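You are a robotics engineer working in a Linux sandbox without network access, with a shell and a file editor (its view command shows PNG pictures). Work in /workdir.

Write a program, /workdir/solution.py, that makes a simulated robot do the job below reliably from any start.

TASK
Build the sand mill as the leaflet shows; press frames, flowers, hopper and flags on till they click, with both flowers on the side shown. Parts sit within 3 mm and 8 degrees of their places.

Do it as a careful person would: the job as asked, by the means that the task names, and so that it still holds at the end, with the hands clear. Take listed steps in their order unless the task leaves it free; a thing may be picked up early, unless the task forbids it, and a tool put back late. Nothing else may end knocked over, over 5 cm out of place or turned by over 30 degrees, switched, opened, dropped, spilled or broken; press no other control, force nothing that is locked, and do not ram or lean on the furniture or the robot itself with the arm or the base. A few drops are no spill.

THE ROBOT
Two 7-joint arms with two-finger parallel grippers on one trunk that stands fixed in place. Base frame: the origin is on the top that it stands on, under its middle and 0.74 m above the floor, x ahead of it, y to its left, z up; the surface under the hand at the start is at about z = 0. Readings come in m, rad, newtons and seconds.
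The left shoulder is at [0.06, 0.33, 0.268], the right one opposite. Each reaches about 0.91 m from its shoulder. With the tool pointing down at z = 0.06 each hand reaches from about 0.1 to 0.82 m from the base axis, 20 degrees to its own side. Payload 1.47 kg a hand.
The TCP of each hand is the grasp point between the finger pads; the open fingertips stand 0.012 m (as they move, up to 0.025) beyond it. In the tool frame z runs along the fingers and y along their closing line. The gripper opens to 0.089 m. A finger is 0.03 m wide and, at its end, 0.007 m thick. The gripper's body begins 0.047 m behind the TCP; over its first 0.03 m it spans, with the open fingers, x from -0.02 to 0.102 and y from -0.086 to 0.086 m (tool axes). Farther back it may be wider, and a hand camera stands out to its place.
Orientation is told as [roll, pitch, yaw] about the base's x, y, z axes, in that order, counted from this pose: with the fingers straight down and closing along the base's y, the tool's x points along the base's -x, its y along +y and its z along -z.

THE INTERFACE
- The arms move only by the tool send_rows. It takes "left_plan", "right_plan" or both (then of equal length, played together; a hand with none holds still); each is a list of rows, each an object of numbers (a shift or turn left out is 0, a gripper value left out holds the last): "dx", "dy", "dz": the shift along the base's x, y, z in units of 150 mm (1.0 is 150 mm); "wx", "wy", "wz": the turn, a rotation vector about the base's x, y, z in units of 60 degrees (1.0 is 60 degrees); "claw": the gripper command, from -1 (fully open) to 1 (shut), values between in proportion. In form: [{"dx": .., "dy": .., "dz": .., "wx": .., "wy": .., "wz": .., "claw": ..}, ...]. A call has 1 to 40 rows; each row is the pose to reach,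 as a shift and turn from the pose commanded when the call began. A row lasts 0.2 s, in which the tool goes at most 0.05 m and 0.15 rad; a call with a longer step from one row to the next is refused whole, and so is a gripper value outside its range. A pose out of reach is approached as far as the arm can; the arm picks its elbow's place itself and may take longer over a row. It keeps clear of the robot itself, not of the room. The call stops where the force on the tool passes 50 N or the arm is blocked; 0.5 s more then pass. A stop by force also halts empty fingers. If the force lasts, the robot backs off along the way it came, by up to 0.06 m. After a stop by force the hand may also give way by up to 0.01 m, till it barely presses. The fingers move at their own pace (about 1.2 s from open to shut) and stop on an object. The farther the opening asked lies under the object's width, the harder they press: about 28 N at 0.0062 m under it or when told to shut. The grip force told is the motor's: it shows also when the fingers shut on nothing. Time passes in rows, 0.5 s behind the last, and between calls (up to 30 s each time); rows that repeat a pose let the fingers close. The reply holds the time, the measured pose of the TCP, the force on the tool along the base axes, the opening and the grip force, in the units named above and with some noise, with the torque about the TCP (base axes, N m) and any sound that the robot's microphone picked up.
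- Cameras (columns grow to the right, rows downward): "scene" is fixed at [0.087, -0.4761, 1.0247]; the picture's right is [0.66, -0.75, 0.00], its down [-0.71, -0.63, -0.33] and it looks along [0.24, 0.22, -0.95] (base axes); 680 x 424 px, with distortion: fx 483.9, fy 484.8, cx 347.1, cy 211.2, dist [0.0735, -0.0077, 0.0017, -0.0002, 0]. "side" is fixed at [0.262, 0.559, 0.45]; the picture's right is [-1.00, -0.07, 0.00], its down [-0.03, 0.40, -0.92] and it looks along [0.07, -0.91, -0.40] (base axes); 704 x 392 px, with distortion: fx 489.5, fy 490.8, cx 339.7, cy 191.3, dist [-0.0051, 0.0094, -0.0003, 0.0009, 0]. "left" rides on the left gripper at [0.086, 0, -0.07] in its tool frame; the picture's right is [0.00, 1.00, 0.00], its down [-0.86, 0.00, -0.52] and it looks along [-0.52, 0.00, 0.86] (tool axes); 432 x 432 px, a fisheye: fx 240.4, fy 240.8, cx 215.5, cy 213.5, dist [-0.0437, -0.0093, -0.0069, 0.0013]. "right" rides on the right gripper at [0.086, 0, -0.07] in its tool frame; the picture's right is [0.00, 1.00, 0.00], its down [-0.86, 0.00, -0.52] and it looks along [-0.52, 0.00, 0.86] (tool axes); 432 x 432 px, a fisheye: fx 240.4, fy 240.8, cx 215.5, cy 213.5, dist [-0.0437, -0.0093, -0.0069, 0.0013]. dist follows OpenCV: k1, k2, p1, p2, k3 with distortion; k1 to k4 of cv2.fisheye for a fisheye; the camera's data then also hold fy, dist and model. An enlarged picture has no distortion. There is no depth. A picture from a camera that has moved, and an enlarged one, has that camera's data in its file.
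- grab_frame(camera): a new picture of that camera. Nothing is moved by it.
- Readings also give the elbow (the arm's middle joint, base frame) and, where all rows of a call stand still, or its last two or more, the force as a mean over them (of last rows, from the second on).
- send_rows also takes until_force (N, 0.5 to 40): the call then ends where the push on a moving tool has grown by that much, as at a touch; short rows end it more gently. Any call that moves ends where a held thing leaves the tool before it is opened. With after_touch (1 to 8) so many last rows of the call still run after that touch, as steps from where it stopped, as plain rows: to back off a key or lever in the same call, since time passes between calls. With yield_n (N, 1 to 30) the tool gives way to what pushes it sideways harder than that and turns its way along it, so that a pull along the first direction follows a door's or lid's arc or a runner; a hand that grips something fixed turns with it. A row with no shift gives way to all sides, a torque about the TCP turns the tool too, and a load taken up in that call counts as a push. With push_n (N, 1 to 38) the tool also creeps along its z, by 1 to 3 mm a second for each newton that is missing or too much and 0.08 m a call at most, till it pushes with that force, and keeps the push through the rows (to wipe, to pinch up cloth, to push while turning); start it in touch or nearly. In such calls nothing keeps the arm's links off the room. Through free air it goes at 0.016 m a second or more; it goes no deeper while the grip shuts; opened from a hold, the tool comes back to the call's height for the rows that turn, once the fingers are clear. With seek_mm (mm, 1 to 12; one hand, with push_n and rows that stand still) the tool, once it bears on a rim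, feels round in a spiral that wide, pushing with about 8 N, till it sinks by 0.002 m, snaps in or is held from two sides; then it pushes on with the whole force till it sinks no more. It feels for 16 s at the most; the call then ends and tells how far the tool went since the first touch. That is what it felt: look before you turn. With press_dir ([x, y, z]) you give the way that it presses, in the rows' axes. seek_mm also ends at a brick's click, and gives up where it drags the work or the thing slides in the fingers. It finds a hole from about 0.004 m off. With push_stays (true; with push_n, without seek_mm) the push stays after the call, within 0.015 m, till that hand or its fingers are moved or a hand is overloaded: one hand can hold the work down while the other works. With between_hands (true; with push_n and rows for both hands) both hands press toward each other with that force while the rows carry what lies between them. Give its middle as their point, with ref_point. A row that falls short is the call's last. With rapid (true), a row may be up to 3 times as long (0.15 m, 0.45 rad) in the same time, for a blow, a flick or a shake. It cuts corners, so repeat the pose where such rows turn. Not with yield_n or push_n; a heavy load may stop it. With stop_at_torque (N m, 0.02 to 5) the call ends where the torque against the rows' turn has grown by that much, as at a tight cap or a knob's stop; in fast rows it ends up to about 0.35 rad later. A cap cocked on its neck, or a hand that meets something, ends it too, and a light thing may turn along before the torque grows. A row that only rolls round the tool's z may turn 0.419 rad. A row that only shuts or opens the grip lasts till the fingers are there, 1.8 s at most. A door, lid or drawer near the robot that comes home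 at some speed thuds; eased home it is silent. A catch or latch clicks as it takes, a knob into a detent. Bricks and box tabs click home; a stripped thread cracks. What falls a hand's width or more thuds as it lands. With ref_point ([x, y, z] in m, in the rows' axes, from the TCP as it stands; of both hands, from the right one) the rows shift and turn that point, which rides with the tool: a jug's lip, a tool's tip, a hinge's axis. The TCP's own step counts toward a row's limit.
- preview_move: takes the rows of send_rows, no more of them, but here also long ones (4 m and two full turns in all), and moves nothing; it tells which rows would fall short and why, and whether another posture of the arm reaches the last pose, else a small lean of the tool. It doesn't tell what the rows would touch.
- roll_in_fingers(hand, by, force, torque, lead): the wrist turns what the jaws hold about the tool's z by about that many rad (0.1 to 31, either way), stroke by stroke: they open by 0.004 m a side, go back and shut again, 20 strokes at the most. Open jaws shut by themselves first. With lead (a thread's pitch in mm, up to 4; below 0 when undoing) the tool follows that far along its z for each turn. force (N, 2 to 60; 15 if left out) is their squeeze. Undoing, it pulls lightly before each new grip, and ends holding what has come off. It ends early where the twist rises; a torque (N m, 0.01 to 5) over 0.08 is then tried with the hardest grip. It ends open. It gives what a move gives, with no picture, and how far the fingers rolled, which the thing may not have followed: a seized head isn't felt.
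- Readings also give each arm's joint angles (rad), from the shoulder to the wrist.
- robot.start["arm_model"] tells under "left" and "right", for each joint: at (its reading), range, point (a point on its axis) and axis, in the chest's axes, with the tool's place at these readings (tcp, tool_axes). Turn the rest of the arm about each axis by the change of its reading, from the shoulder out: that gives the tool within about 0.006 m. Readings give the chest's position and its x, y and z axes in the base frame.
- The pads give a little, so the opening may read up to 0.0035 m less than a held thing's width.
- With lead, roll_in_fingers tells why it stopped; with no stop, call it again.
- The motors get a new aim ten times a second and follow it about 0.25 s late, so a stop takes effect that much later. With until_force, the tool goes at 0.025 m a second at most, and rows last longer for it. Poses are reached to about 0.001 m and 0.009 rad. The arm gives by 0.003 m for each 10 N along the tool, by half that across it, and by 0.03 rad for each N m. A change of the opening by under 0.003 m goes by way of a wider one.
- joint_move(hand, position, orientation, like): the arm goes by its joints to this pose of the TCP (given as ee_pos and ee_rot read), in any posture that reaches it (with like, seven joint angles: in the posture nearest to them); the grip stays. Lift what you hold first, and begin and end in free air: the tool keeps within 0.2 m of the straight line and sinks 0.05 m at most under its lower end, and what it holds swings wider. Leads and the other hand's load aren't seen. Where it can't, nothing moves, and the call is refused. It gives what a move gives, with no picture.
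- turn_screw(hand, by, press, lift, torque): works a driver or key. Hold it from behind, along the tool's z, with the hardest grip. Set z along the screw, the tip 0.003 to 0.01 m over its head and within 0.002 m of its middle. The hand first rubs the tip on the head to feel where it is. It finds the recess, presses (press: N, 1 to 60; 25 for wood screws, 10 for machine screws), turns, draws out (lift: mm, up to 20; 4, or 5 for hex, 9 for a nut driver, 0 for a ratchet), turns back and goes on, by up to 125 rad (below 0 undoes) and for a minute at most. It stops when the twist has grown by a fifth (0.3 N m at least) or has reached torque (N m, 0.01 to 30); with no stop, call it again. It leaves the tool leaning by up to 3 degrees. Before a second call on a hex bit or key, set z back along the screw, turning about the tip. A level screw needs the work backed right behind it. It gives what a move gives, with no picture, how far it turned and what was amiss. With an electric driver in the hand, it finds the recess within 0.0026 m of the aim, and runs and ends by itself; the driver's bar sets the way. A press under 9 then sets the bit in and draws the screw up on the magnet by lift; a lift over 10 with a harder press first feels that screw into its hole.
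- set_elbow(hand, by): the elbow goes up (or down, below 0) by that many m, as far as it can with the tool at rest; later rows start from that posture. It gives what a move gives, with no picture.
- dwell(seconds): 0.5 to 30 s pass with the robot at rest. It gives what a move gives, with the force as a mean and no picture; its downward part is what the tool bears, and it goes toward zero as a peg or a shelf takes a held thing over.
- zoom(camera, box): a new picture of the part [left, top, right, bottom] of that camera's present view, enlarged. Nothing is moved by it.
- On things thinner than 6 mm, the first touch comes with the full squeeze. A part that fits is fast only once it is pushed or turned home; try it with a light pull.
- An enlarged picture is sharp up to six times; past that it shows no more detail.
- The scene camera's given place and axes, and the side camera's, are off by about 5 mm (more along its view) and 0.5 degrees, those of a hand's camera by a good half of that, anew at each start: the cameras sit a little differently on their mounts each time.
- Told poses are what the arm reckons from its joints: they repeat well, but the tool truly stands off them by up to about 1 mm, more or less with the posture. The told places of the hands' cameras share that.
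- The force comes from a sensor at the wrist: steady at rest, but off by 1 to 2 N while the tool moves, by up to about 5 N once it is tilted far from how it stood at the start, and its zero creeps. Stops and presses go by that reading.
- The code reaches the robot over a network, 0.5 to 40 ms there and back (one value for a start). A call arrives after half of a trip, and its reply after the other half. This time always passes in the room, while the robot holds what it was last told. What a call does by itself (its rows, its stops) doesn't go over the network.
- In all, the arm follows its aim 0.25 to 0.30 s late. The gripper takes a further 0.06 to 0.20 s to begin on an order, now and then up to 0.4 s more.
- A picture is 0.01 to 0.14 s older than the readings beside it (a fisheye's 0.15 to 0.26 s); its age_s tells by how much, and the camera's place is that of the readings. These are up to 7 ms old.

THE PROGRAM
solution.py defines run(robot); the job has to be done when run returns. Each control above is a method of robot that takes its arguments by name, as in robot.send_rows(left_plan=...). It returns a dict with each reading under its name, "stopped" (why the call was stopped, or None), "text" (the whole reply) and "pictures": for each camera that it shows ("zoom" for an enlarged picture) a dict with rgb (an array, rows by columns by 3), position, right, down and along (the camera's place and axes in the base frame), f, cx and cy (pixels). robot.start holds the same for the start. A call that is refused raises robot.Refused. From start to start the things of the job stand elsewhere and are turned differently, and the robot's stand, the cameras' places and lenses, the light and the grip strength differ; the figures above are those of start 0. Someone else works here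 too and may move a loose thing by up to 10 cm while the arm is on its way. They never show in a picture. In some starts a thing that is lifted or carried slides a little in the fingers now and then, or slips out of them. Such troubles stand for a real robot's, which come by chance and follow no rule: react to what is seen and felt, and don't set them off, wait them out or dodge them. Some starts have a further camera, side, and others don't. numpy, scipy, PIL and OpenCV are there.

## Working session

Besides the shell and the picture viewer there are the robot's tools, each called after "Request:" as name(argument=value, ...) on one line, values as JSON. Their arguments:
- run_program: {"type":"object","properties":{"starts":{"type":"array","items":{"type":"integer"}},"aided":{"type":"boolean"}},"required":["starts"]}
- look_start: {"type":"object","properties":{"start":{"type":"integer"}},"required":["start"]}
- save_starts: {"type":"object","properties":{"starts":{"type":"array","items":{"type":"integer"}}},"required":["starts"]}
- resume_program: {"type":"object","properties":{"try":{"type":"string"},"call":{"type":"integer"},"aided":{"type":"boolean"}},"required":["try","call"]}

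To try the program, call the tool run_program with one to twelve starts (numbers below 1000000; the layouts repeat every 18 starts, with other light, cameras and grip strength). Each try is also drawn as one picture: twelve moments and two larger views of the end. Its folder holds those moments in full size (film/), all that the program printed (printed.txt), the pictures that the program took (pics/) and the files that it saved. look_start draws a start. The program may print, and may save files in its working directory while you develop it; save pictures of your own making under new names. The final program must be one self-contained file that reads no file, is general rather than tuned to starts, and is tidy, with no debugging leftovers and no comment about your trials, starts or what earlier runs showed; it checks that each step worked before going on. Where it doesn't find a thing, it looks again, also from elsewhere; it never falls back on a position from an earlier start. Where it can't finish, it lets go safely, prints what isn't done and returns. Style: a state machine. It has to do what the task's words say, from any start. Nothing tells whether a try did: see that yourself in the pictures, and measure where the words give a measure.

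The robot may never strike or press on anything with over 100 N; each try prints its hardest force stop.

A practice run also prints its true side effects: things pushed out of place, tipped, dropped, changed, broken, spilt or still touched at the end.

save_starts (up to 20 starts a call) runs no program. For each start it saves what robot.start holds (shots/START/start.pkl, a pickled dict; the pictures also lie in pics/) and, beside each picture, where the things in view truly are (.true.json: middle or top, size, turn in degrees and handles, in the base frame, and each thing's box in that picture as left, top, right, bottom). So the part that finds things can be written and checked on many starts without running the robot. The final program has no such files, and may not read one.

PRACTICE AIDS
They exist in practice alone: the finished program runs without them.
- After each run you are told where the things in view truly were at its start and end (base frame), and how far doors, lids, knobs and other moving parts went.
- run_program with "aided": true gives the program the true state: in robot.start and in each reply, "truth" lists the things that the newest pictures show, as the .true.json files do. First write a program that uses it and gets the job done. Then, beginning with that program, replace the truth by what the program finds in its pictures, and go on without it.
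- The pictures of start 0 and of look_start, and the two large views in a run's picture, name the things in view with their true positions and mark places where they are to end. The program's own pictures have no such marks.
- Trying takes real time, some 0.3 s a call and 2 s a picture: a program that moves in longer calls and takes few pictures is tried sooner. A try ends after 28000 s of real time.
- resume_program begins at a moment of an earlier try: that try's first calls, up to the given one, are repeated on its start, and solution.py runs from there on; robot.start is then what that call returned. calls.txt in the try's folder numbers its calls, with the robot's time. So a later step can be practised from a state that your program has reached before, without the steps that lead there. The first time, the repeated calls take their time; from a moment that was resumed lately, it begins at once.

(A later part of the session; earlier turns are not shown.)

```bash
cd /workdir && cat src/j_grasp.py src/k_plan.py
```

```text
# ---------------------------------------------------------------------------
# Ways to hold the parts
# ---------------------------------------------------------------------------

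@dataclass(eq=False)
class Grasp:
    tool: np.ndarray   # the tool's pose in the part's frame
    width: float
    opening: float     # of the fingers on their way in and out
    cost: float
    seats: bool        # whether the part may be put into the mill by it
    spins: bool        # whether it fits at any turn about the part's z
    slew: np.ndarray   # how the closing fingers move the part, in the tool frame

    def closed_at(self, width):
        """Whether fingers that have stopped at that width hold the part as meant."""
        return abs(width - self.width) < 2 * MM + 0.08 * self.width

    def likeness(self, other):
        """From 1 where the fingertips of both grasps come down in the same places, toward 0."""
        a, b = (apply(g.tool, [(0, side * g.opening / 2, tip_reach(g.opening)) for side in (-1, 1)]) for g in (self, other))
        return math.exp(-min(norm(a - b), norm(a - b[::-1])) / (10 * MM))

    def twins(self, part):
        """The like grasps round the part's z. On something round, one of them closes level."""
        if self.spins or not part.kind.folds:
            level = heading(part.pose[2]) - heading(self.tool[:, 1]) + 90 * DEG
            angles = level + np.arange(0, 360, 15) * DEG
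        else:
            angles = np.arange(0, 360, 360 // part.kind.folds) * DEG
        return [replace(self, tool=turn(EZ * angle) @ self.tool) for angle in angles]


def pinches(point, approach, across, width, depth, pitches, gape=16, cost=0.0, seats=False, spins=False):
    """Grasps that close across a point, with the pads' foremost corner so deep beyond it (all in mm).

    The tool comes along the approach, pitched either way about the closing line, with its camera on either side.
    """
    grasps = []
    for pitch in sorted({sign * pitch * DEG for pitch in pitches for sign in (1, -1)}):
        z = turn(across * pitch)[:3, :3] @ approach
        tips = (point + approach * (depth - 14 * abs(math.sin(pitch)))) * MM
        for y in (across, -across):
            tool = pose(tips - z * tip_reach(width * MM), np.c_[np.cross(y, z), y, z])
            opening = min((width + gape) * MM, WIDE_OPEN)
            grasps.append(Grasp(tool, width * MM, opening, cost + 1.5 * pitch ** 2, seats, spins, np.eye(4)))
    return grasps


def frame_grasps(notch):
    grasps = pinches((0, 0, notch + 12), -EZ, EY, 7.7, 0, (0, 15, 30), 18, seats=True)
    return grasps + pinches((0, 0, 8), -EY, EX, 55.5, 2.5, (0, 20))


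def wheel_grasps(radius):
    grasps = pinches((0, 0, 0), -EX, EY, 2 * radius - 3, 0.6 * radius, (0,), 18, seats=True)
    return grasps + pinches((0, 0, 41), -EX, EY, 6, 8, (0, 25))


def plate_grasps():
    grasps = []
    for x in (0, 18):
        grasps += pinches((x, 0, 6), -EZ, EY, 58, 4.6, (0, 15, 30), cost=x / 20, seats=True)
        grasps += pinches((x, 0, 6), -EZ, EY, 58, 4.6, (0,), 7, cost=1.5 + x / 20, seats=True)
    return grasps + pinches((24, 0, 6), EZ, EY, 58, 4.6, (0, 20)) + pinches((28, 29, 6), -EY, EZ, 12, 12, (0, 25))


def flower_grasps():
    from_face = pinches((0, 0, 11.5), -EZ, EY, 36.5, 9.3, (20, 30, 40), seats=True)
    camera_on_top = [grasp for grasp in from_face if grasp.tool[2, 0] < 0]
    return (camera_on_top + pinches((0, 0, 11.5), -EZ, EY, 36.5, 8, (0, 55))
            + pinches((0, 0, 0), EZ, EY, 14.8, 7, (0, 25), spins=True))


def tool_grasps(blade):
    grasps = pinches((0, 0, blade), -EZ, EY, 3.8, 0, (0, 15, 25, 35, 45, 60), 9, seats=True)
    return grasps + pinches((0, 0, 32), -EY, EX, 7.6, 2.4, (0,), spins=True)


def flag_grasps():
    """From the top the pads also take in most of the pennant, so that it cannot turn far."""
    grasps = pinches((0, 6, 51), -EZ, EX, 6.8, 0, (0, 15, 30), 12, seats=True)
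    for (i, z), (j, depth), (k, gape) in itertools.product(enumerate((26, 19)), enumerate((6, 3.4, 2.4)), enumerate((14, 7))):
        grasps += pinches((0, 0, z), -EX, EY, 6.8, depth, (0, 20, 40), gape, 0.3 * i + 0.4 * j + k, spins=True)
    return grasps


def cornered_flag_grasps():
    """End to end, or askew so that the flag swings into line. They will do to set it aside."""
    grasps = [grasp for y in (-12, 12) for grasp in pinches((0, y, 31.5), -EX, EZ, 80, 2.4, (0,), cost=2.5, spins=True)]
    for z, angle in itertools.product((19, 32), (-30, 30, -55, 55)):
        skew = turn(EX * angle * DEG, EZ * z * MM)
        grasps += [replace(grasp, tool=skew @ grasp.tool, slew=inv(grasp.tool) @ skew @ grasp.tool)
                   for grasp in pinches((0, 0, z), -EX, EY, 6.8, 2.8, (30, 45), 32, 2.5 + abs(angle) / 50, spins=True)]
    return grasps


GRASPS = {
    BASE: [grasp for x in (-30, 30) for grasp in pinches((x, 0, 16), -EZ, EX, 18, 10.5, (0, 15), seats=True)],
    TALL_FRAME: frame_grasps(36.6), SHORT_FRAME: frame_grasps(20), BIG_WHEEL: wheel_grasps(32), SMALL_WHEEL: wheel_grasps(24),
    FLOOR: plate_grasps(), ROOF: plate_grasps(), FLOWER: flower_grasps(), FLAG: flag_grasps(),
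    SPADE: tool_grasps(70), RAKE: tool_grasps(62),
    HOPPER: (pinches((0, 0, 39), -EZ, EY, 58.2, 10, (0, 15, 30, 45), seats=True)
             + pinches((0, 0, 39), -EX, EY, 58.2, 10, (0, 20)) + pinches((0, 0, 0), EZ, EY, 15.6, 8, (0, 25))),
    SIEVE: (pinches((0, 0, 28), -EZ, EY, 13, 17, (0, 15, 30), 14, seats=True)
            + pinches((0, 0, 2), EZ, EY, 50, 8, (0, 25, 50)))}
LAST_RESORTS = {FLAG: cornered_flag_grasps()}
# From the side on a teal frame that stands in the finished tower.
WAIST_GRASPS = [grasp for gape, cost in ((12, 0), (5, 1)) for depth in (7, 4)
                for grasp in pinches((0, 0, 23), -EY, EX, 50.5, depth, (15, 25, 35, 45), gape, cost + 2 / depth)]


# ---------------------------------------------------------------------------
# Planning: which hand takes a part by which grasp, and where to
# ---------------------------------------------------------------------------

BACK = 60 * MM    # a hand comes and leaves so far along its fingers
HOVER = 45 * MM   # a held part starts its way in so far before it meets anything
STRADDLE = 44 * MM   # open so wide, the fingers pass a flower and still stand on a plate


@dataclass
class Errand:
    """A part to be fetched for a seat, or without one to be set aside."""

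    part: Part
    hand: Hand
    grasp: Grasp
    seat: Seat = None
    handed_over: bool = False
    cost: float = 0.0
    failures: int = 0


def backed(tool, by=BACK):
    return tool @ shift(z=-by)


def lean(tool):
    return math.acos(np.clip(-tool[2, 2], -1, 1))


def swept_boxes(width, back=0.0, room=1.0):
    """The gripper's boxes with some room round them, drawn out by a way back along the fingers."""
    boxes = gripper_boxes(width)
    margins = np.full((len(boxes), 3), 4 * MM)
    margins[[0, 1, 4, 5]] = (1.2 * MM, 1.2 * MM, 0.7 * MM)
    return boxes + margins[..., None] * (-room, room) - np.outer(EZ, (back, 0))


def grippers_apart(a, b):
    """Whether two grasps leave each other room to come and go."""
    if a.tool[:3, 2] @ b.tool[:3, 2] > 0.75:
        return False
    for one, other in ((a, b), (b, a)):
        balls = balls_at(inv(one.tool) @ other.tool, box_balls(gripper_boxes(other.opening), 9 * MM))
        if (box_distance(swept_boxes(one.opening, BACK), balls[:, :3]) < balls[:, 3]).any():
            return False
    return True


class Planner:
    """Plans for one part among the other things as they stand, with that share of the usual room round the gripper."""

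    def __init__(self, world, hands, part, room=1.0):
        self.world, self.part, self.room = world.without(part), part, room
        self.points = self.world.points()
        self.spaces = {hand: Space(self.world, hand) for hand in hands}

    def clear(self, tool, width, back=0.0):
        """Whether the gripper touches nothing at that pose and on its way back."""
        boxes = swept_boxes(width, back, self.room)
        corners = apply(tool, box_corners(boxes))
        if corners[:, 2].min() < -1.2 * MM or self.world.wall_gaps(corners).min() < 0:
            return False
        points = self.points[((self.points > corners.min(0)) & (self.points < corners.max(0))).all(1)]
        points = apply(inv(tool), points)[:, None]
        return not ((points > boxes[..., 0]) & (points < boxes[..., 1])).all(2).any()

    def fits(self, tool, grasp, way):
        """Whether the gripper has room to come and close at that pose, and to carry the part along the way."""
        return (self.clear(tool, grasp.opening, BACK)
                and all(self.clear(moved(tool, way * share), grasp.width) for share in (0, 0.3, 0.6, 1)))

    def strain(self, hand, width, poses):
        """How awkward and how tight a way through the poses is for a hand at that opening."""
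        space = self.spaces[hand]
        space.tool = hand.tool_balls(width)
        path = space.work(poses)
        if path is None:
            return math.inf
        return hand.arm.strain(path).max() + max(0, 0.8 - space.spare(path, at_work=True).min() / (20 * MM))

    def lift(self):
        """The way up that takes the part above its neighbours."""
        around = np.linalg.norm((self.points - self.part.middle)[:, :2], axis=1) < self.part.kind.radius + 30 * MM
        return EZ * min(0.13, max(self.points[around, 2].max(initial=0) - self.part.skin[:, 2].min(), 0) + HOVER)

    def picks(self, grasps, useful=lambda hand, grasp, twin: True):
        """The grasps, and the errands that lift the part by a useful twin of them, roughly the best first."""
        lift, setbacks = self.lift(), self.part.setbacks
        twins = [(grasp.cost + 1.5 * lean(self.part.pose @ twin.tool) ** 2 + 0.05 * RANDOM.random()
                  + sum(twin.likeness(errand.grasp) for errand in setbacks), twin, grasp)
                 for grasp in grasps for twin in grasp.twins(self.part)]
        for cost, twin, grasp in sorted(twins, key=lambda entry: entry[0]):
            tool = self.part.pose @ twin.tool
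            if lean(tool) < 65 * DEG and self.fits(tool, twin, lift):
                for hand in (hand for hand in self.spaces if useful(hand, grasp, twin)):
                    strain = self.strain(hand, twin.opening, [backed(tool), tool, moved(tool, lift)])
                    strain += 0.4 * sum(errand.hand is hand for errand in setbacks)
                    if strain < math.inf:
                        yield grasp, Errand(self.part, hand, twin, cost=cost + strain)

    def may_press(self, hand, seat):
        """Whether the other hand can back this one up at the seat, if that is needed."""
        return not seat.backed or seat.local[0, 3] * hand.arm.mirror > 0 and self.backing(hand.other, seat) is not None

    def placing(self, hand, grasp, seat):
        """The cost and the part's pose for the best way to seat it by that grasp."""
        if not self.may_press(hand, seat):
            return math.inf, None
        goal, way = self.world.seated(seat).pose, self.world.way_out(seat) * (seat.free + HOVER)
        if seat.kind.folds in (1, 2):
            goals = goal @ seat.kind.twins
        else:
            upright = heading(goal[2]) - heading(-grasp.tool[:, 2])
            goals = [goal @ turn(EZ * (upright + angle * DEG)) for angle in range(0, 360, 30)]
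        best = math.inf, None
        for goal in sorted(goals, key=lambda T: lean(T @ grasp.tool)):
            tool = goal @ grasp.tool
            cost = 3 * lean(tool)
            if cost < min(best[0], 4.5) and self.fits(tool, grasp, way):
                cost += self.strain(hand, grasp.opening, [moved(tool, way), tool, backed(tool)])
                best = (cost, goal) if cost < best[0] else best
        return best

    def backing(self, hand, seat):
        """The pose in which a hand can hold the mill against the push on a seat, or None."""
        return next((tool for tool in backing_poses(self.world.site, seat) if self.clear(backed(tool, 4 * MM), 0, BACK)
                     and self.strain(hand, 0, [backed(tool), tool]) < math.inf), None)

    def direct(self, seat):
        """The best errand that takes the part to the seat in one hand, or None."""
        placings = {(hand, grasp): self.placing(hand, grasp, seat)[0]
                    for hand in self.spaces for grasp in GRASPS[seat.kind] if grasp.seats}
        picks = self.picks([grasp for grasp in GRASPS[seat.kind] if grasp.seats],
                           lambda hand, grasp, twin: placings[hand, grasp] < math.inf)
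        errands = (replace(errand, seat=seat, cost=errand.cost + placings[errand.hand, grasp]) for grasp, errand in picks)
        return min(itertools.islice(errands, 16), key=lambda errand: errand.cost, default=None)

    def takings(self, hand, seat):
        """The grasps by which a hand can seat the part, the best first."""
        costs = {grasp: grasp.cost + self.placing(hand, grasp, seat)[0] for grasp in GRASPS[seat.kind] if grasp.seats}
        grasps = [grasp for grasp in sorted(costs, key=costs.get) if costs[grasp] < math.inf]
        return [twin for grasp in grasps for twin in grasp.twins(self.part)[::1 if seat.kind.folds else 3]]

    def meeting(self, giver, given, takings):
        """A grasp for the other hand and the part's pose for a handover, or None."""
        taker = giver.other
        places = lattice((0.26, 0.32, 0.38), np.arange(-0.16, 0.17, 0.04), (0.12, 0.2, 0.28, 0.37)).reshape(-1, 3)
        places = places[self.spaces[giver].things.query(places)[0] > 0.1]
        turns = np.array([pose(axes=R) for R in Rotation.random(1000, RANDOM).as_matrix()])
        for taken in itertools.islice((grasp for grasp in takings if grippers_apart(given, grasp)), 4):
            grasps = {giver: given, taker: taken}
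            ease = sum((turns @ grasp.tool)[:, :3, 2] @ (0, hand.arm.mirror, -1) for hand, grasp in grasps.items())
            poses = np.array([moved(axes, RANDOM.choice(places)) for axes in turns[np.argsort(-ease)[:16]] for _ in range(3)])
            costs = 2 * poses[:, 2, 3] + sum(self.spaces[hand].strains(backed(poses @ grasp.tool, 1.5 * BACK))
                                             for hand, grasp in grasps.items())
            for T in poses[np.argsort(costs)[:min(8, np.isfinite(costs).sum())]]:
                giving, taking = T @ given.tool, T @ taken.tool
                paths = {giver: self.spaces[giver].work([giving, backed(giving, 1.5 * BACK)]),
                         taker: self.spaces[taker].work([backed(taking, 1.5 * BACK), taking])}
                if all(path is not None and self.spaces[hand].spare(path).min() > 0 for hand, path in paths.items()) and all(
                        ball_gaps(hand.arm.balls(path), hand.other.balls(paths[hand.other])).min() > 30 * MM
                        for hand, path in paths.items()):
                    return taken, T
        return None

    def handed_over(self, seat):
        """An errand that takes the part to the seat by way of the other hand, or None."""
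        takings = {hand: self.takings(hand.other, seat) for hand in self.spaces}
        picks = self.picks(GRASPS[seat.kind], lambda hand, _, twin: any(grippers_apart(twin, grasp) for grasp in takings[hand]))
        for errand in sorted((errand for _, errand in itertools.islice(picks, 6)), key=lambda errand: errand.cost):
            if self.meeting(errand.hand, errand.grasp, takings[errand.hand]):
                return replace(errand, seat=seat, handed_over=True)
        return None

    def spot(self, hand, grasp):
        """A free place on the table, best in reach of both hands, where the hand can put the part down; or None."""
        kind, site = self.part.kind, self.world.site
        places = lattice(np.arange(0.1, 0.5, 0.02), np.arange(self.world.low[1] + 0.11, 0.3, 0.02)).reshape(-1, 2)
        feet = np.concatenate([circle(0.1) + h.arm.shoulder[:2] for h in hand.rig.hands] + [circle(0.1)])
        filled = np.r_[self.points[:, :2], apply(site, BASE.skin * 1.3)[:, :2], feet]
        room = cKDTree(filled[spread(filled, 5 * MM)]).query(places)[0] - kind.radius
        costs = (np.linalg.norm(places - (0.28, -0.05), axis=1) + 0.4 * np.linalg.norm(places - self.part.middle[:2], axis=1)
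                 - 3 * np.minimum(room, 0.04))
        laid = laid_down(kind, self.part.pose)
        lowest = apply(laid @ grasp.tool, box_corners(swept_boxes(grasp.opening)))[:, 2].min()
        laid = moved(laid, EZ * np.clip(1 * MM - lowest, 0, 15 * MM) - apply(laid, kind.middle) * (1, 1, 0))
        for i in [i for i in np.argsort(costs) if room[i] > 10 * MM][:60:2]:
            options = []
            for yaw in range(0, 360, 45):
                T = shift(*places[i]) @ turn(EZ * yaw * DEG) @ laid
                tool = T @ grasp.tool
                if self.fits(tool, grasp, HOVER * EZ):
                    options.append((self.strain(hand, grasp.opening, [moved(tool, HOVER * EZ), tool, backed(tool)]), yaw, T))
            if options and min(options)[0] < math.inf:
                return min(options)[2]
        return None

    def aside(self):
        """An errand that sets the part aside, or None."""
        if self.part.asides > 2 or self.part.in_holder and self.part.kind is not FLOWER:
            return None
        picks = self.picks(GRASPS[self.part.kind] + LAST_RESORTS.get(self.part.kind, []))
        errands = [errand for _, errand in itertools.islice(picks, 6)]
        errands.sort(key=lambda errand: errand.cost)
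        return next((errand for errand in errands if self.spot(errand.hand, errand.grasp) is not None), None)


def lies_on(part, under):
    """Whether some of the part is straight above the other."""
    skin, below = part.skin, under.skin
    pairs = cKDTree(skin[:, :2]).sparse_distance_matrix(cKDTree(below[:, :2]), 1.5 * MM, output_type="ndarray")
    return len(pairs) > 0 and skin[pairs["i"], 2].mean() > below[pairs["j"], 2].mean()


def errand_for(world, hands, part, seat):
    """The errand that gets the part to its seat, or else to a free place from where it may get there; or None."""
    planner = Planner(world, hands, part)
    if seat and not any(planner.takings(hand, seat) for hand in hands):
        return None
    return seat and (planner.direct(seat) or planner.handed_over(seat)) or planner.aside()


def freeing_errand(world, hands, part, seat=None, depth=2):
    """The errand for the part, or else one that clears away what hinders it; or None."""
    hindrances = [other for other in world.loose if other is not part and other.kind is FLAG and lies_on(other, part)]
    errand = None if hindrances else errand_for(world, hands, part, seat)
    if errand or not depth:
        return errand
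    if not hindrances:
        def distance(other):
            return min(norm(other.middle - part.middle), 0.4 * norm(other.middle - world.seated(seat).middle) if seat else 1)

        around = sorted((other for other in world.loose if other is not part and distance(other) < 0.12), key=distance)
        groups = [[other] for other in around] + [around] * (len(around) > 1)
        hindrances = next((group for group in groups if errand_for(world.without(*group), hands, part, seat)), [])
    clearing = (freeing_errand(world, hands, other, depth=depth - 1) for other in hindrances)
    return next(filter(None, clearing), None) or errand_for(world, hands, part, seat)


def reseating_errand(world, hands, seat):
    """The best way to take hold of a seated part once more, or None."""
    part = world.seated(seat)
    planner = Planner(world.but(seats=[other for other in world.seats if other is not seat]), hands, part)
    grasps = WAIST_GRASPS if seat.kind is SHORT_FRAME else [grasp for grasp in GRASPS[seat.kind] if grasp.seats]
    errands = []
    for grasp in (twin for grasp in grasps for twin in grasp.twins(part)):
        tool = part.pose @ grasp.tool
        if lean(tool) < 80 * DEG and planner.fits(tool, grasp, 3 * MM * world.way_out(seat)):
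            for hand in (hand for hand in hands if planner.may_press(hand, seat)):
                strain = planner.strain(hand, grasp.opening, [backed(tool), tool])
                errands.append(Errand(part, hand, grasp, seat, cost=grasp.cost + strain))
    return min((errand for errand in errands if errand.cost < math.inf), key=lambda errand: errand.cost, default=None)


def backing_poses(site, seat):
    """Poses in which shut fingertips hold the mill against the push on a seat, the best first.

    For a flower they stand against the short end of its axle, for a flag just over the roof's other end.
    """
    x, _, z = seat.local[:3, 3]
    if seat.kind is FLOWER:
        touch = pose((-36 * MM, 0, z), np.c_[EZ, -EY, EX])
        stances, aside = ((20, 0, 13), (30, 0, 14), (30, 90, 6.5), (30, -90, 6.5)), 3.5
    else:
        end = -np.sign(x)
        touch = pose((46 * MM * end, -25 * MM, z + 0.8 * MM), np.c_[EX * end, -EY * end, -EZ])
        stances, aside = ((40, 90, 7), (40, -90, 7), (30, 90, 7), (30, -90, 7)), 0
    return [site @ touch @ turn(EZ * roll * DEG) @ turn(EY * -pitch * DEG) @ shift(-edge * MM, aside * MM, -tip_reach(0))
            @ turn(EZ * spin * DEG) for roll in (0, 30, -30) for pitch, spin, edge in stances]


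def plate_end(site, seat, end):
    """The pose in which the lower corners of both fingertips touch the top of a plate at its +x or -x end."""
    touch = pose(seat.local[:3, 3] + (46.5 * MM * end, 0, 12 * MM), np.c_[-EX * end, EY * end, -EZ])
    return site @ touch @ turn(EY * 72 * DEG) @ shift(15 * MM, 0, -tip_reach(STRADDLE))


def crowding(world):
    """The loose parts that lie where the mill is to be, or too near it to be picked up once it has grown."""
    footprint = cKDTree(apply(world.site, BASE.skin)[:, :2])
    parts = []
    for part in world.loose:
        if part.kind is not BASE:
            x, y, _ = np.abs(apply(inv(world.site), part.middle))
            by_tower = math.hypot(max(x - 0.05, 0), max(y - 0.03, 0)) < 0.07 and part.kind not in (TALL_FRAME, BIG_WHEEL)
            if by_tower or footprint.query(part.skin[:, :2])[0].min() < 5 * MM:
                parts.append(part)
    return parts


def workable(world, hands):
    """Whether the hands have room for the flowers, the tools and the flags at the world's site."""
    tools = [part for part in world.loose if part.kind in (RAKE, SPADE)]
    for seat in world.seats:
        if seat.kind in (FLOWER, RAKE, SPADE, FLAG):
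            planner = Planner(world.before(seat).but(loose=tools), hands, world.seated(seat))
            if not any(planner.placing(hand, grasp, seat)[0] < math.inf for hand in hands[seat.kind is not FLAG:]
                       for grasp in GRASPS[seat.kind] if grasp.seats):
                return False
    return True


def choose_site(world, hands, base):
    """Where to build: where the base lies if that will do, or else close by with the flowers' side to the right."""
    sites = [shift(x, base.pose[1, 3] + y) @ turn(EZ * -90 * DEG)
             for x in np.arange(0.24, 0.41, 0.02) for y in np.arange(-0.08, 0.09, 0.02)]
    if abs(wrap(heading(base.pose[:, 0]) + 90 * DEG)) < 15 * DEG:
        sites.append(base.pose)
    fixed = world.but(loose=[]).points()
    fixed = cKDTree(fixed[fixed[:, 2] < 0.05, :2])
    options = []
    for site in sites:
        crowd = crowding(world.but(site=site))
        room = fixed.query(apply(site, BASE.skin[::5])[:, :2])[0].min()
        if room > (0 if site is base.pose else 10 * MM) and not any(part.kind in (SHORT_FRAME, RAKE, SPADE) for part in crowd):
            cost = norm(gap(site, base.pose)[0]) + abs(site[0, 3] - 0.32) + 0.1 * (len(crowd) + (site is not base.pose))
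            options.append((cost, world.but(site=site).without(base, *crowd)))
    for _, option in sorted(options, key=lambda entry: entry[0]):
        if workable(option, hands):
            return option.site
    raise Lost("there is no room to build the mill")


def next_errand(world, hands):
    """What to do next for the first open seat. Parts that there is no way to fetch are forgotten, to be found anew."""
    seat = world.open_seats[0]
    crowd = crowding(world) if len(world.mill) <= 1 else []
    wanted = [(part, None) for part in crowd] or [(part, seat) for part in world.loose if part.kind is seat.kind]
    for depth in (0, 2):
        errands = [errand for part, goal in wanted if (errand := freeing_errand(world, hands, part, goal, depth))]
        if errands:
            return min(errands, key=lambda errand: (errand.seat is None, errand.handed_over, errand.cost))
    world.loose = [part for part in world.loose if part.kind is BASE or all(part is not other for other, _ in wanted)]
    raise Lost(f"no way was found to fetch the {seat.kind.name}")
```

```bash
cd /workdir && cat src/l_look.py && cat src/g_find.py
```

```text
# ---------------------------------------------------------------------------
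# Looking
# ---------------------------------------------------------------------------

IN_FINGERS = (2, 0.5, 3, 0.7, 2.5, 2)             # how a held part may be off, in the tool's axes
IN_MILL = (1.5, 1.5, 0.3, 0.03, 0.03, 1)          # how the parts of the mill may be off together
OTHER_ARM = (1.5, 1.5, 1.5, 0.2, 0.2, 0.2)        # how one arm may be off the other
# For each hand the stations of a survey: x of the spot looked at and the azimuth of the look.
STATIONS = {"left": ((0.4, 0), (0.2, 150), (0.2, -140), (0.33, -70)),
            "right": ((0.2, -150), (0.4, 20), (0.18, 140), (0.33, -50))}


class Eyes:
    """Keeps the world's model true to the pictures."""

    def __init__(self, rig, world):
        self.rig, self.world = rig, world
        self.surveys = 0
        self.stale = True   # whether something has gone astray since the last survey

    def close_views(self, points, worker=None, margin=8 * MM):
        """Enlarged views of the points from both hands. Places in them count as the working hand reckons them."""
        views = []
        for hand in self.rig.hands:
            view = self.rig.close_view(hand, points, margin)
            if view:
                view.sigma = OTHER_ARM if hand.other is worker else view.sigma
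                views.append(view)
        return views

    def stations(self):
        """Take the hands from station to station over the table, and yield the hand that has got to one."""
        world, (left, right) = self.world, self.rig.hands
        middle = (world.low[1] + 0.35) / 2
        visit(world, left, [left.looking(np.array([0.3, 0.25, 0]), azimuth, 70, 0.48) for azimuth in (-20, 20, -60)])
        for hand, ys in ((right, np.linspace(middle, world.low[1] + 0.2, 4)), (left, np.linspace(0.3, middle + 0.1, 4))):
            for y, (x, azimuth) in zip(ys, STATIONS[hand.name]):
                azimuth += 50 * self.surveys
                if visit(world, hand, [hand.looking(np.array([x, y, 0]), azimuth + aside, elevation, 0.46 / math.sin(elevation * DEG))
                                       for aside in (0, 30, -30, 60, -60) for elevation in (72, 62)]):
                    yield hand

    def green_view(self, hand, view):
        """An enlarged picture of the largest green patch in a hand's view."""
        boxes = cv2.connectedComponentsWithStats(view.mask("green").astype(np.uint8))[2][1:]
        if not len(boxes):
            return []
        left, top, width, height, _ = boxes[boxes[:, 4].argmax()].tolist()
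        box = np.clip([left - 12, top - 12, left + width + 12, top + height + 12], 0, view.size[0])
        return [self.rig.picture("zoom", hand, box=box.tolist())]

    def calibrate(self, base, wide, close):
        """Learn how the hands' cameras sit, from the base seen from all round and from each hand's own fingers."""
        bodies = [body_of(base, 5)] + [Body([(FINGERS, hand.first_pose)], (0.3, 0.2, 0.4, 0.2, 0.2, 0.2), only_in=hand.first_view)
                                       for hand in self.rig.hands]
        for views, reach in ((wide, 8 * MM), (close, 3 * MM), (close, 1.5 * MM)):
            fit(bodies, views + [hand.first_view for hand in self.rig.hands], reach=reach,
                cameras=[hand.camera for hand in self.rig.hands])
            bodies[0] = second_thoughts(BASE, bodies[0].pose, views, [])
        base.pose = bodies[0].pose

    def survey(self):
        """Look the whole table over, and find the mill and the loose parts."""
        world, wide, close = self.world, [], []
        for hand in self.stations():
            wide.append(self.rig.wide_view(hand))
            close += [] if world.fixtures else self.green_view(hand, wide[-1])
        self.surveys += 1
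        if len(wide) < 4:
            raise Lost("the hands could not get round the table")
        if not world.fixtures:
            world.low, world.high = table_corners(wide)
        region = (VOLUME[..., 2] < 0.11) & (world.wall_gaps(VOLUME) > 0) & (VOLUME[..., 0] > world.low[0]) & (VOLUME[..., 1] < 0.55)
        for hand in self.rig.hands:
            region &= np.linalg.norm((VOLUME - hand.arm.shoulder)[..., :2], axis=-1) > 0.07
        for part in world.mill:
            region |= np.linalg.norm(VOLUME - part.middle, axis=-1) < 0.1
        if not world.fixtures:
            base = Finder(wide, region).find(BASE)
            if not base:
                raise Lost("the base was not found")
            self.calibrate(base, wide, close)
            world.loose = [base]
        finder = Finder(wide, region, self.close_views)
        self.take_stock(finder)
        if not world.fixtures:
            self.find_fixtures(finder)
        self.stale = False

    def take_stock(self, finder):
        """Keep what is still where it was, and search for the rest of the kit."""
        world = self.world
        if world.mill and not finder.confirms(world.mill[0], world.mill[1:]):
            base = finder.find(BASE)
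            if not base:
                raise Lost("the base was not found")
            world.site = finder.found.pop().pose
        sure = [part for part in world.mill + world.loose
                if finder.confirms(part, [other for other in world.things if norm(other.middle - part.middle) > 0])]
        doubtful = [seat for seat in world.seats
                    if seat.filled and not any(norm(part.middle - world.seated(seat).middle) == 0 for part in sure)]
        for part in sure:
            finder.note(part)
        world.loose = [part for part in world.loose if part in sure]
        known = [part.kind for part in world.mill + world.loose + [hand.load for hand in self.rig.hands if hand.load]]
        finds = [(kind, finder.find(kind)) for kind in KIT for _ in range(kind.count - known.count(kind))]
        world.loose += [part for _, part in finds if part]
        for seat in doubtful:
            stray = finder.find(seat.kind)
            if stray and norm(stray.middle - world.seated(seat).middle) > 22 * MM:
                world.loose.append(stray)
                seat.filled = False
        missing = [kind.name for kind, part in finds if not part]
        if missing and (self.surveys < 2 or not world.fixtures):
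            raise Lost("not found: " + ", ".join(missing))

    def find_fixtures(self, finder):
        """Place the leaflet, the holders of the frames and of the tools, and whatever else stands about."""
        world = self.world
        holders = []
        for holder, kinds, span in ((RACK, (TALL_FRAME, SHORT_FRAME), 148 * MM), (STAND, (SPADE, RAKE), 66 * MM)):
            places = [part.pose[:3, 3] * (1, 1, 0) for part in world.loose if part.kind in kinds]
            if norm(np.ptp(places, axis=0) - EY * span) > 15 * MM:
                world.loose = [part for part in world.loose if part.kind not in kinds]
                raise Lost(f"the {holder.name} was not found")
            holders.append(Part(holder, pose(np.mean(places, 0))))
        world.fixtures = [finder.leaflet(world.loose[0])] + holders
        finder.note(world.fixtures[0])
        world.clutter = finder.clutter((0.16, world.low[1] + 0.03), world.high - 0.03)
        world.ground = 0.0

    def measure(self, bodies, views, others):
        """Fit the bodies, and make sure that the pictures do show them there. All but the first may be hidden."""
        first = bodies[0]
        for reach in (3 * MM, 7 * MM):
            fit(bodies, views, others, reach)
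            if first.pieces[0][0] is FLAG:
                first.pieces = [(FLAG, rolled_right(first.pose, views, others))]
            cover = triangles_of([piece for body in bodies for piece in body.pieces] + others)
            doubtful = [body for body in bodies if (body is first or body.points > 60)
                        and body.score < max(0.42, 1.05 - colour_share(body.pieces, views, cover))]
            if not doubtful:
                return
        raise Lost(f"the {doubtful[0].pieces[0][0].name} is not where it was expected")

    def locate(self, hand, part):
        """Measure a loose part's pose anew for the hand that is above it. If that fails, the part is forgotten."""
        self.world.loose.remove(part)
        views, others = self.close_views(part.skin, hand, 12 * MM), [other.piece for other in self.world.things]
        body = body_of(part)
        self.measure([body], views, others)
        if part.kind is not FLAG:
            body = second_thoughts(part.kind, body.pose, views, others)
        part.pose = body.pose
        self.world.loose.append(part)

    def held(self, hand):
        return Body([(hand.load.kind, hand.pose @ hand.hold)], IN_FINGERS, hand.pose @ shift(z=15 * MM))

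    def offered(self, hand):
        """The pose of the part that the other hand holds out, as this hand reckons it."""
        body = self.held(hand.other)
        body.sigma = np.hypot(body.sigma, 1)
        self.measure([body], self.close_views(apply(body.pose, hand.other.load.kind.skin), hand, 12 * MM), [])
        hand.other.hold = inv(hand.other.pose) @ body.pose
        return body.pose

    def bearers(self, seat, site):
        """What bears a seat as a body, and the rest of the mill."""
        filled = [other for other in self.world.seats if other.filled]
        body = Body([(other.kind, site @ other.local) for other in seat.bearers], IN_MILL, pose((site @ seat.local)[:3, 3]))
        return body, [(other.kind, site @ other.local) for other in filled if other not in seat.bearers and other is not seat]

    def sight(self, hand, seat, site):
        """Measure how a hand holds its part. Returns the site that the seat's bearers tell."""
        held, (bearers, rest) = self.held(hand), self.bearers(seat, site)
        points = np.r_[apply(held.pose, seat.kind.skin), apply(site @ seat.local, seat.kind.skin)]
        self.measure([held, bearers], self.close_views(points, hand, 30 * MM), rest)
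        hand.hold = inv(hand.pose) @ held.pose
        return bearers.pose @ inv(seat.bearers[0].local)

    def inspect(self, hand, seat):
        """Measure the part that should be in a seat. Returns it, and the site that its bearers tell."""
        part, (bearers, rest) = self.world.seated(seat), self.bearers(seat, self.world.site)
        body = Body([part.piece], (2, 2, 2, 3, 3, 3))
        self.measure([body, bearers], self.close_views(part.skin, hand, 30 * MM), rest)
        return Part(seat.kind, body.pose), bearers.pose @ inv(seat.bearers[0].local)

    def watch(self, hand, pieces, avoid):
        """Put a hand where it sees the pieces well, from another side than the working hand does."""
        worker = hand.other
        points = np.concatenate([apply(T, kind.skin[spread(kind.skin, kind.radius / 5)]) for kind, T in pieces])
        target = points.mean(0)
        cover = np.r_[triangles_of(pieces + near(self.world.things, target, 0.2)),
                      apply(worker.pose, box_triangles(gripper_boxes(worker.width)))]
        first_ray = unit(target - (worker.pose @ worker.mount)[:3, 3])

        def merit(tool):
            view = hand.view_from(tool)
            view.balls, ray = worker.arm.balls(worker.posture), target - view.eye
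            ahead = unit(ray) @ view.pose[:3, 2] > math.cos(20 * DEG)
            crossing = min(0.8, norm(np.cross(unit(ray), first_ray)))
            return ahead * view.shows(points, cover).mean() * crossing / max(0.35, norm(ray))

        tools = [hand.looking(target, azimuth, elevation, distance) for azimuth in (-90, -60, -120, -30, -150, -5)
                 for elevation in (20, 32, 45) for distance in (0.34, 0.26, 0.42)]
        merits = np.array([merit(tool) for tool in tools])
        present = 1.4 * merit(hand.pose)
        visit(self.world, hand, [tools[i] for i in np.argsort(-merits) if merits[i] > present], avoid)


# ---------------------------------------------------------------------------
# Finding parts in wide views: by colour, then by outline, then by edges
# ---------------------------------------------------------------------------

CELL = 8 * MM
VOLUME = lattice(np.arange(-0.2, 0.8, CELL), np.arange(-0.96, 0.8, CELL), np.arange(CELL / 2, 0.32, CELL))


def grown(mask, pixels):
    disc = cv2.getStructuringElement(cv2.MORPH_ELLIPSE, (2 * pixels + 1,) * 2)
    return cv2.dilate(mask.astype(np.uint8), disc) > 0


def laid_down(kind, T):
    """The nearest pose in which the part lies still on the table."""
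    vector = min((swing(T[:3, :3] @ twin.T @ rest[2, :3], EZ) for rest in kind.rests
                  for twin in (kind.twins if kind.folds else turn(EZ * (heading(rest[2]) - heading(T[2])))[None])[:, :3, :3]),
                 key=norm)
    laid = turn(vector, apply(T, kind.middle)) @ T
    return moved(laid, -EZ * apply(laid, kind.corners)[:, 2].min())


def apart(kind, A, B):
    """How far a part's corners are apart in two poses, at the most."""
    return np.abs(apply(A, kind.corners) - apply(B, kind.corners)).max()


def body_of(part, slack=3):
    """A part as a body for a fit. If it seems to lie on the table or stand in its holder, it is kept there."""
    if part.in_holder:
        upright = turn(swing(part.pose[:3, 2], EZ), part.middle) @ part.pose
        upright[2, 3], tilt = HELD_AT[part.kind], 0.1 if part.kind is FLOWER else 1.5
        return Body([(part.kind, upright)], (slack, slack, 0.2, tilt, tilt, 2 * slack))
    laid = laid_down(part.kind, part.pose)
    if apart(part.kind, laid, part.pose) < (15 if part.kind is BASE else 1.5 if part.kind is FLAG else 4) * MM:
        return Body([(part.kind, laid)], (slack, slack, 0.2, 0.1, 0.1, slack))
    return Body([part.piece], (slack,) * 6)


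class Patch:
    """What a view shows round a point, in cells: 1 for a kind's colour, -1 for background, 0 where it can't tell."""

    HALF = 36

    def __init__(self, view, image, point, kind):
        self.eye = view.eye
        along = unit(point - self.eye)
        axes = turn(swing(EZ, along))[:3, :3]
        cell = max(2.6 * MM, kind.radius / 18) / norm(point - self.eye)
        steps = (np.arange(-self.HALF, self.HALF, 0.5) + 0.25) * cell
        fine = view.read(image, self.eye + lattice(steps, steps, [1])[:, :, 0] @ axes.T)
        self.values = np.pad(cv2.resize(fine.astype(np.float32), None, fx=0.5, fy=0.5)[1:-1, 1:-1], 1)
        self.lens = axes / (cell, cell, 1)
        skin = kind.skin[kind.skin[:, 2] > kind.edge_points[:, 2].min() - 1 * MM]
        self.skin = skin[spread(skin, kind.radius / 18)].astype(np.float32)

    def covered(self, poses):
        maps = (poses[:, :3, :3].swapaxes(1, 2) @ self.lens).astype(np.float32)
        rays = self.skin @ maps + ((poses[:, None, :3, 3] - self.eye) @ self.lens).astype(np.float32)
        u, v = (np.clip(rays[..., i] / rays[..., 2] + self.HALF, 0, 2 * self.HALF - 1).astype(np.int32) for i in (0, 1))
        cells = np.zeros((len(poses), *self.values.shape), bool)
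        cells[np.arange(len(poses))[:, None], u, v] = True
        return cells

    def gain(self, poses):
        return self.covered(poses).reshape(len(poses), -1) @ self.values.ravel()

    def match(self, T):
        """The cells that speak for the pose, and all that speak."""
        cells = self.covered(T[None])[0]
        inside, around = self.values[cells], self.values[grown(cells, 5) & ~grown(cells, 1)]
        return np.array([inside.clip(0).sum(), np.abs(inside).clip(0.1).sum() + around.clip(0).sum()])


def outline_match(patches, T):
    """How well the pose explains the patches, from 0 to 1."""
    support, total = sum((patch.match(T) for patch in patches), np.array([0, 1]))
    return support / total


def outline_poses(kind, point, patches, support):
    """Different poses near the point, on something up to that high, that fill the patches well; the best first."""
    def placed(rests, values):
        tilts = Rotation.from_rotvec(values[:, 3:] * (1, 1, 0)) * Rotation.from_rotvec(values[:, 3:] * EZ)
        T = rests.copy()
        T[:, :3, :3] = tilts.as_matrix() @ rests[:, :3, :3]
        T[:, :2, 3] = values[:, :2] - T[:, :2, :3] @ kind.middle
        T[:, 2, 3] = values[:, 2] - (T[:, 2, :3] @ kind.corners.T).min(1)
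        return T

    rests = np.array([turn(EZ * yaw * DEG) @ rest for rest in kind.rests
                      for yaw in range(0, 360 // (kind.folds or 12) if abs(rest[2, 2]) > 0.99 else 360, 20)])
    values = np.zeros((len(rests), 6))   # x, y, the height of its lowest point, two tilts and the yaw
    values[:, :3] = point - placed(rests, values)[:, :3] @ np.r_[kind.middle, 1]
    for keep, size in ((32, 14), (20, 9), (14, 6), (10, 4), (8, 2.5), (8, 1.5)):
        brood = max(8, 400 // len(rests))
        noise = RANDOM.normal(size=(len(rests), brood, 6)) * size * (MM, MM, 0.7 * MM, 0.6 * DEG, 0.6 * DEG, DEG)
        noise *= np.linspace(0, 1, brood)[:, None] ** 0.5
        tried = values[:, None] + noise
        tried[..., 2] = tried[..., 2].clip(0, support)
        poses = placed(np.repeat(rests, brood, 0), tried.reshape(-1, 6))
        gains = sum(patch.gain(poses) for patch in patches).reshape(-1, brood)
        gains = gains - np.abs(gains) * 0.15 * np.linalg.norm(tried[..., 3:5], axis=2)
        order = np.argsort(-gains.max(1))[:keep]
        rests, values = rests[order], tried[order, gains.argmax(1)[order]]
    poses = []
    for T in placed(rests, values):
        if all(kind.miss(T, other)[1] > 18 * DEG for other in poses):
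            poses.append(T)
    return poses[:3]


def best_fit(kind, guesses, views, others):
    """Of some rough poses, the one whose edges fit the views best, as a fitted body."""
    def merit(body):
        sunk = max(0, -apply(body.pose, kind.corners)[:, 2].min() - 2 * MM)
        upside_down, propped_up = body.pose[2, 2] < -0.9, body.sigma[2] > 1
        return (body.score - 0.3 - sunk / (20 * MM) - 0.08 * upside_down - 0.04 * propped_up) * body.points

    bodies = [body_of(Part(kind, T), 4) for T in guesses]
    for body in bodies:
        fit([body], views, others, reach=3 * MM)
    DEBUG.append([(int(math.acos(np.clip(b.pose[2,2],-1,1))/DEG), round(float(b.score),2), b.points) for b in bodies])
    return max(bodies, key=merit)


def second_thoughts(kind, T, views, others):
    """The best fit among a pose and those that it may be mistaken for."""
    guesses = [T @ lookalike for lookalike in kind.lookalikes]
    guesses += [laid for T in guesses if 1.5 * MM < apart(kind, laid := laid_down(kind, T), T) < 14 * MM]
    return best_fit(kind, guesses, views, others)


def rolled_right(T, views, others):
    """A flag's pose, rolled about its pole to where the views show the pennant."""
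    rolls = np.arange(-180, 180, 4) * DEG
    gains = np.zeros(len(rolls))
    yellow = triangles_of(piece for piece in others if piece[0].colour == "yellow")
    for view in views:
        scale = view.focal[0] * MM / norm(view.eye - T[:3, 3])
        known = grown(view.silhouette(np.r_[apply(T, POLE.triangles * MM), yellow]), math.ceil(scale))
        values = (view.mask("yellow") - 0.25) * ~(known | view.mask("dark")) / scale ** 2
        gains += [values[view.silhouette(apply(T @ turn(EZ * roll), PENNANT.triangles * MM)) > 0].sum() for roll in rolls]
    T = T @ turn(EZ * rolls[np.argmax(gains + (rolls == 0) * (10 + 0.15 * gains.max()))])
    bodies = [Body([(FLAG, T @ turn(EZ * roll * DEG))], (0.2, 0.2, 0.5, 0.2, 0.2, 10), T) for roll in (0, -4, 4, -8, 8)]
    for body in bodies:
        fit([body], views, others, 0.6 * MM)
    return max(bodies, key=lambda body: body.score).pose


def near(parts, point, distance=0.08):
    return [part.piece for part in parts if norm(part.middle - point) < part.kind.radius + distance]


def colour_share(pieces, views, cover):
    """What share of the pieces' visible skin has its own colour in the views."""
    hits = [[False]]
    for (kind, T), view in itertools.product(pieces, views):
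        skin = apply(T, kind.skin[spread(kind.skin, kind.radius / 10)])
        in_shade = SHADES.get(kind.colour, kind.colour)
        lit = skin[view.shows(skin, cover) & (view.read(view.mask("dark"), skin) == 0)]
        lit = lit[spread(unit(lit - view.eye), kind.radius / 10 / norm(skin[0] - view.eye))]
        hits.append(view.read(grown(view.mask(kind.colour) | view.mask(in_shade), 2), lit))
    return np.concatenate(hits).mean()


class Finder:
    """Finds parts in some wide views of a still scene. What has been found no longer counts as evidence."""

    def __init__(self, views, region, close_views=lambda points: []):
        self.views, self.region, self.close_views = views, region, close_views
        self.found = []
        self.taken = [np.zeros(view.labels.shape, bool) for view in views]
        indices = [np.arange(view.labels.size, dtype=np.int32).reshape(view.labels.shape) for view in views]
        self.pixels = [view.read(image, VOLUME) for view, image in zip(views, indices)]
        self.bare = self.count(~grown(~view.mask("wood"), 2) for view in views)

    def count(self, masks):
        """For each cell of the volume, in how many of the views' masks it shows."""
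        return sum(mask.ravel()[pixels].astype(np.int8) for mask, pixels in zip(masks, self.pixels))

    def note(self, part):
        self.found.append(part)
        for view, taken in zip(self.views, self.taken):
            taken |= grown(view.silhouette(triangles_of([part.piece])), 2)

    def seeds(self, kind):
        """Points where the views agree on a patch of the kind's colour, the likeliest first."""
        votes = self.count(grown(self.own(view, kind), 2) for view in self.views)
        votes = (2 * votes - 2 - 5 * self.bare).clip(0).astype(np.float32) * self.region
        plan = votes.max(2)
        blobs = ndimage.gaussian_filter(plan, 0.45 * kind.radius / CELL)
        blobs -= 1.3 * ndimage.gaussian_filter(plan, 0.9 * kind.radius / CELL)
        peaks = np.argwhere((blobs == ndimage.maximum_filter(blobs, 5)) & (blobs > 0.04))
        for i, j in sorted(peaks, key=lambda peak: -blobs[tuple(peak)])[:8]:
            window = np.s_[max(0, i - 3):i + 4, max(0, j - 3):j + 4]
            yield np.average(VOLUME[window].reshape(-1, 3), 0, votes[window].ravel() ** 4 + 1e-6)

    def own(self, view, kind):
        """Where the view shows that kind's colour, other than as a fringe or on parts found so far."""
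        alike = {"red": ("red", "pink", "orange"), "yellow": ("yellow", "pink")}.get(kind.colour, [kind.colour])
        known = grown(view.silhouette(triangles_of(p.piece for p in self.found if p.kind.colour in alike)), 2)
        return ndimage.binary_opening(view.mask(kind.colour), np.ones((2, 2))) & ~known

    def evidence(self, kind, point):
        """The views that show most of the kind's colour round the point, and their patches."""
        patches = {}
        for view, taken in zip(self.views, self.taken):
            own, wood = self.own(view, kind), view.mask("wood")
            fringe = grown(own, 1) & ~own
            background = np.where(wood | view.mask("other"), 1.0, 0.15) * ~(own | fringe | taken)
            patches[view] = Patch(view, own + 0.5 * (fringe & ~wood) - background, point, kind)
        amounts = {view: patch.values[24:-24, 24:-24].clip(0).sum() for view, patch in patches.items()}
        views = sorted(filter(amounts.get, patches), key=lambda view: -amounts[view] / norm(view.eye - point) ** 3)[:4]
        return views, [patches[view] for view in views]

    def confirms(self, part, others):
        """Whether the views still show the part in its place."""
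        return colour_share([part.piece], self.views, triangles_of([part.piece] + near(others, part.middle, 0.15))) > 0.6

    def find(self, kind):
        """One more part of that kind, or None."""
        candidates = []
        for point in self.seeds(kind):
            views, patches = self.evidence(kind, point)
            if len(views) >= 2:
                under = [part.skin[np.linalg.norm(part.skin - point, axis=1) < kind.radius, 2] for part in self.found]
                guesses = outline_poses(kind, point, patches, max(np.concatenate([[24 * MM], *under])))
                candidates.append((outline_match(patches, guesses[0]), guesses, views, patches, point))
                if candidates[-1][0] > 0.85:
                    break
        best, best_merit = None, 1.1
        for match, guesses, views, patches, point in sorted(candidates, key=lambda candidate: -candidate[0])[:3]:
            if match > 0.35 and best_merit < 1.3:
                close, others = self.close_views(apply(guesses[0], kind.corners)), near(self.found, point)
                views = (close + views)[:4]
                body = second_thoughts(kind, best_fit(kind, guesses, views, others).pose, views, others)
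                DEBUG.append((round(float(match), 2), round(float(outline_match(patches, body.pose)), 2)))
                part = Part(kind, rolled_right(body.pose, views, others) if kind is FLAG else body.pose)
                edges, outline = np.array([body.score, outline_match(patches, part.pose)]) + 0.08 * part.in_holder
                if edges > 0.45 and edges + outline > best_merit:
                    best, best_merit = part, edges + outline
        if best:
            self.note(best)
        return best

    def leaflet(self, base):
        """The leaflet, which leans somewhere behind the base."""
        places = lattice(np.arange(0.3, 0.7, 0.01), base.middle[1] + np.arange(-0.3, 0.3, 0.015), [0]).reshape(-1, 1, 3)
        points = places + LEAFLET.skin[spread(LEAFLET.skin, 30 * MM)]
        votes = sum(view.read(view.mask("white") - 2.0 * view.mask("wood") - 0.5 * view.mask("other"), points)
                    for view in self.views)
        body = Body([(LEAFLET, pose(places[votes.sum(1).argmax(), 0]))], (15, 15, 0.1, 0.1, 0.1, 6))
        fit([body], self.views, reach=15 * MM)
        return Part(LEAFLET, body.pose)

    def clutter(self, low, high):
        """Points on the hull of all else that stands on the table between two corners."""
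        filled = (self.bare == 0) & (self.count(self.taken) == 0) & (sum(pixels > 0 for pixels in self.pixels) > 0)
        filled &= ((VOLUME[..., :2] > low) & (VOLUME[..., :2] < high)).all(-1)
        filled[..., 0] = ndimage.binary_opening(filled[..., 0], np.ones((3, 3)))
        filled = np.logical_and.accumulate(filled, 2)
        return VOLUME[filled & ~ndimage.binary_erosion(filled, border_value=1)]


DEBUG = []
```

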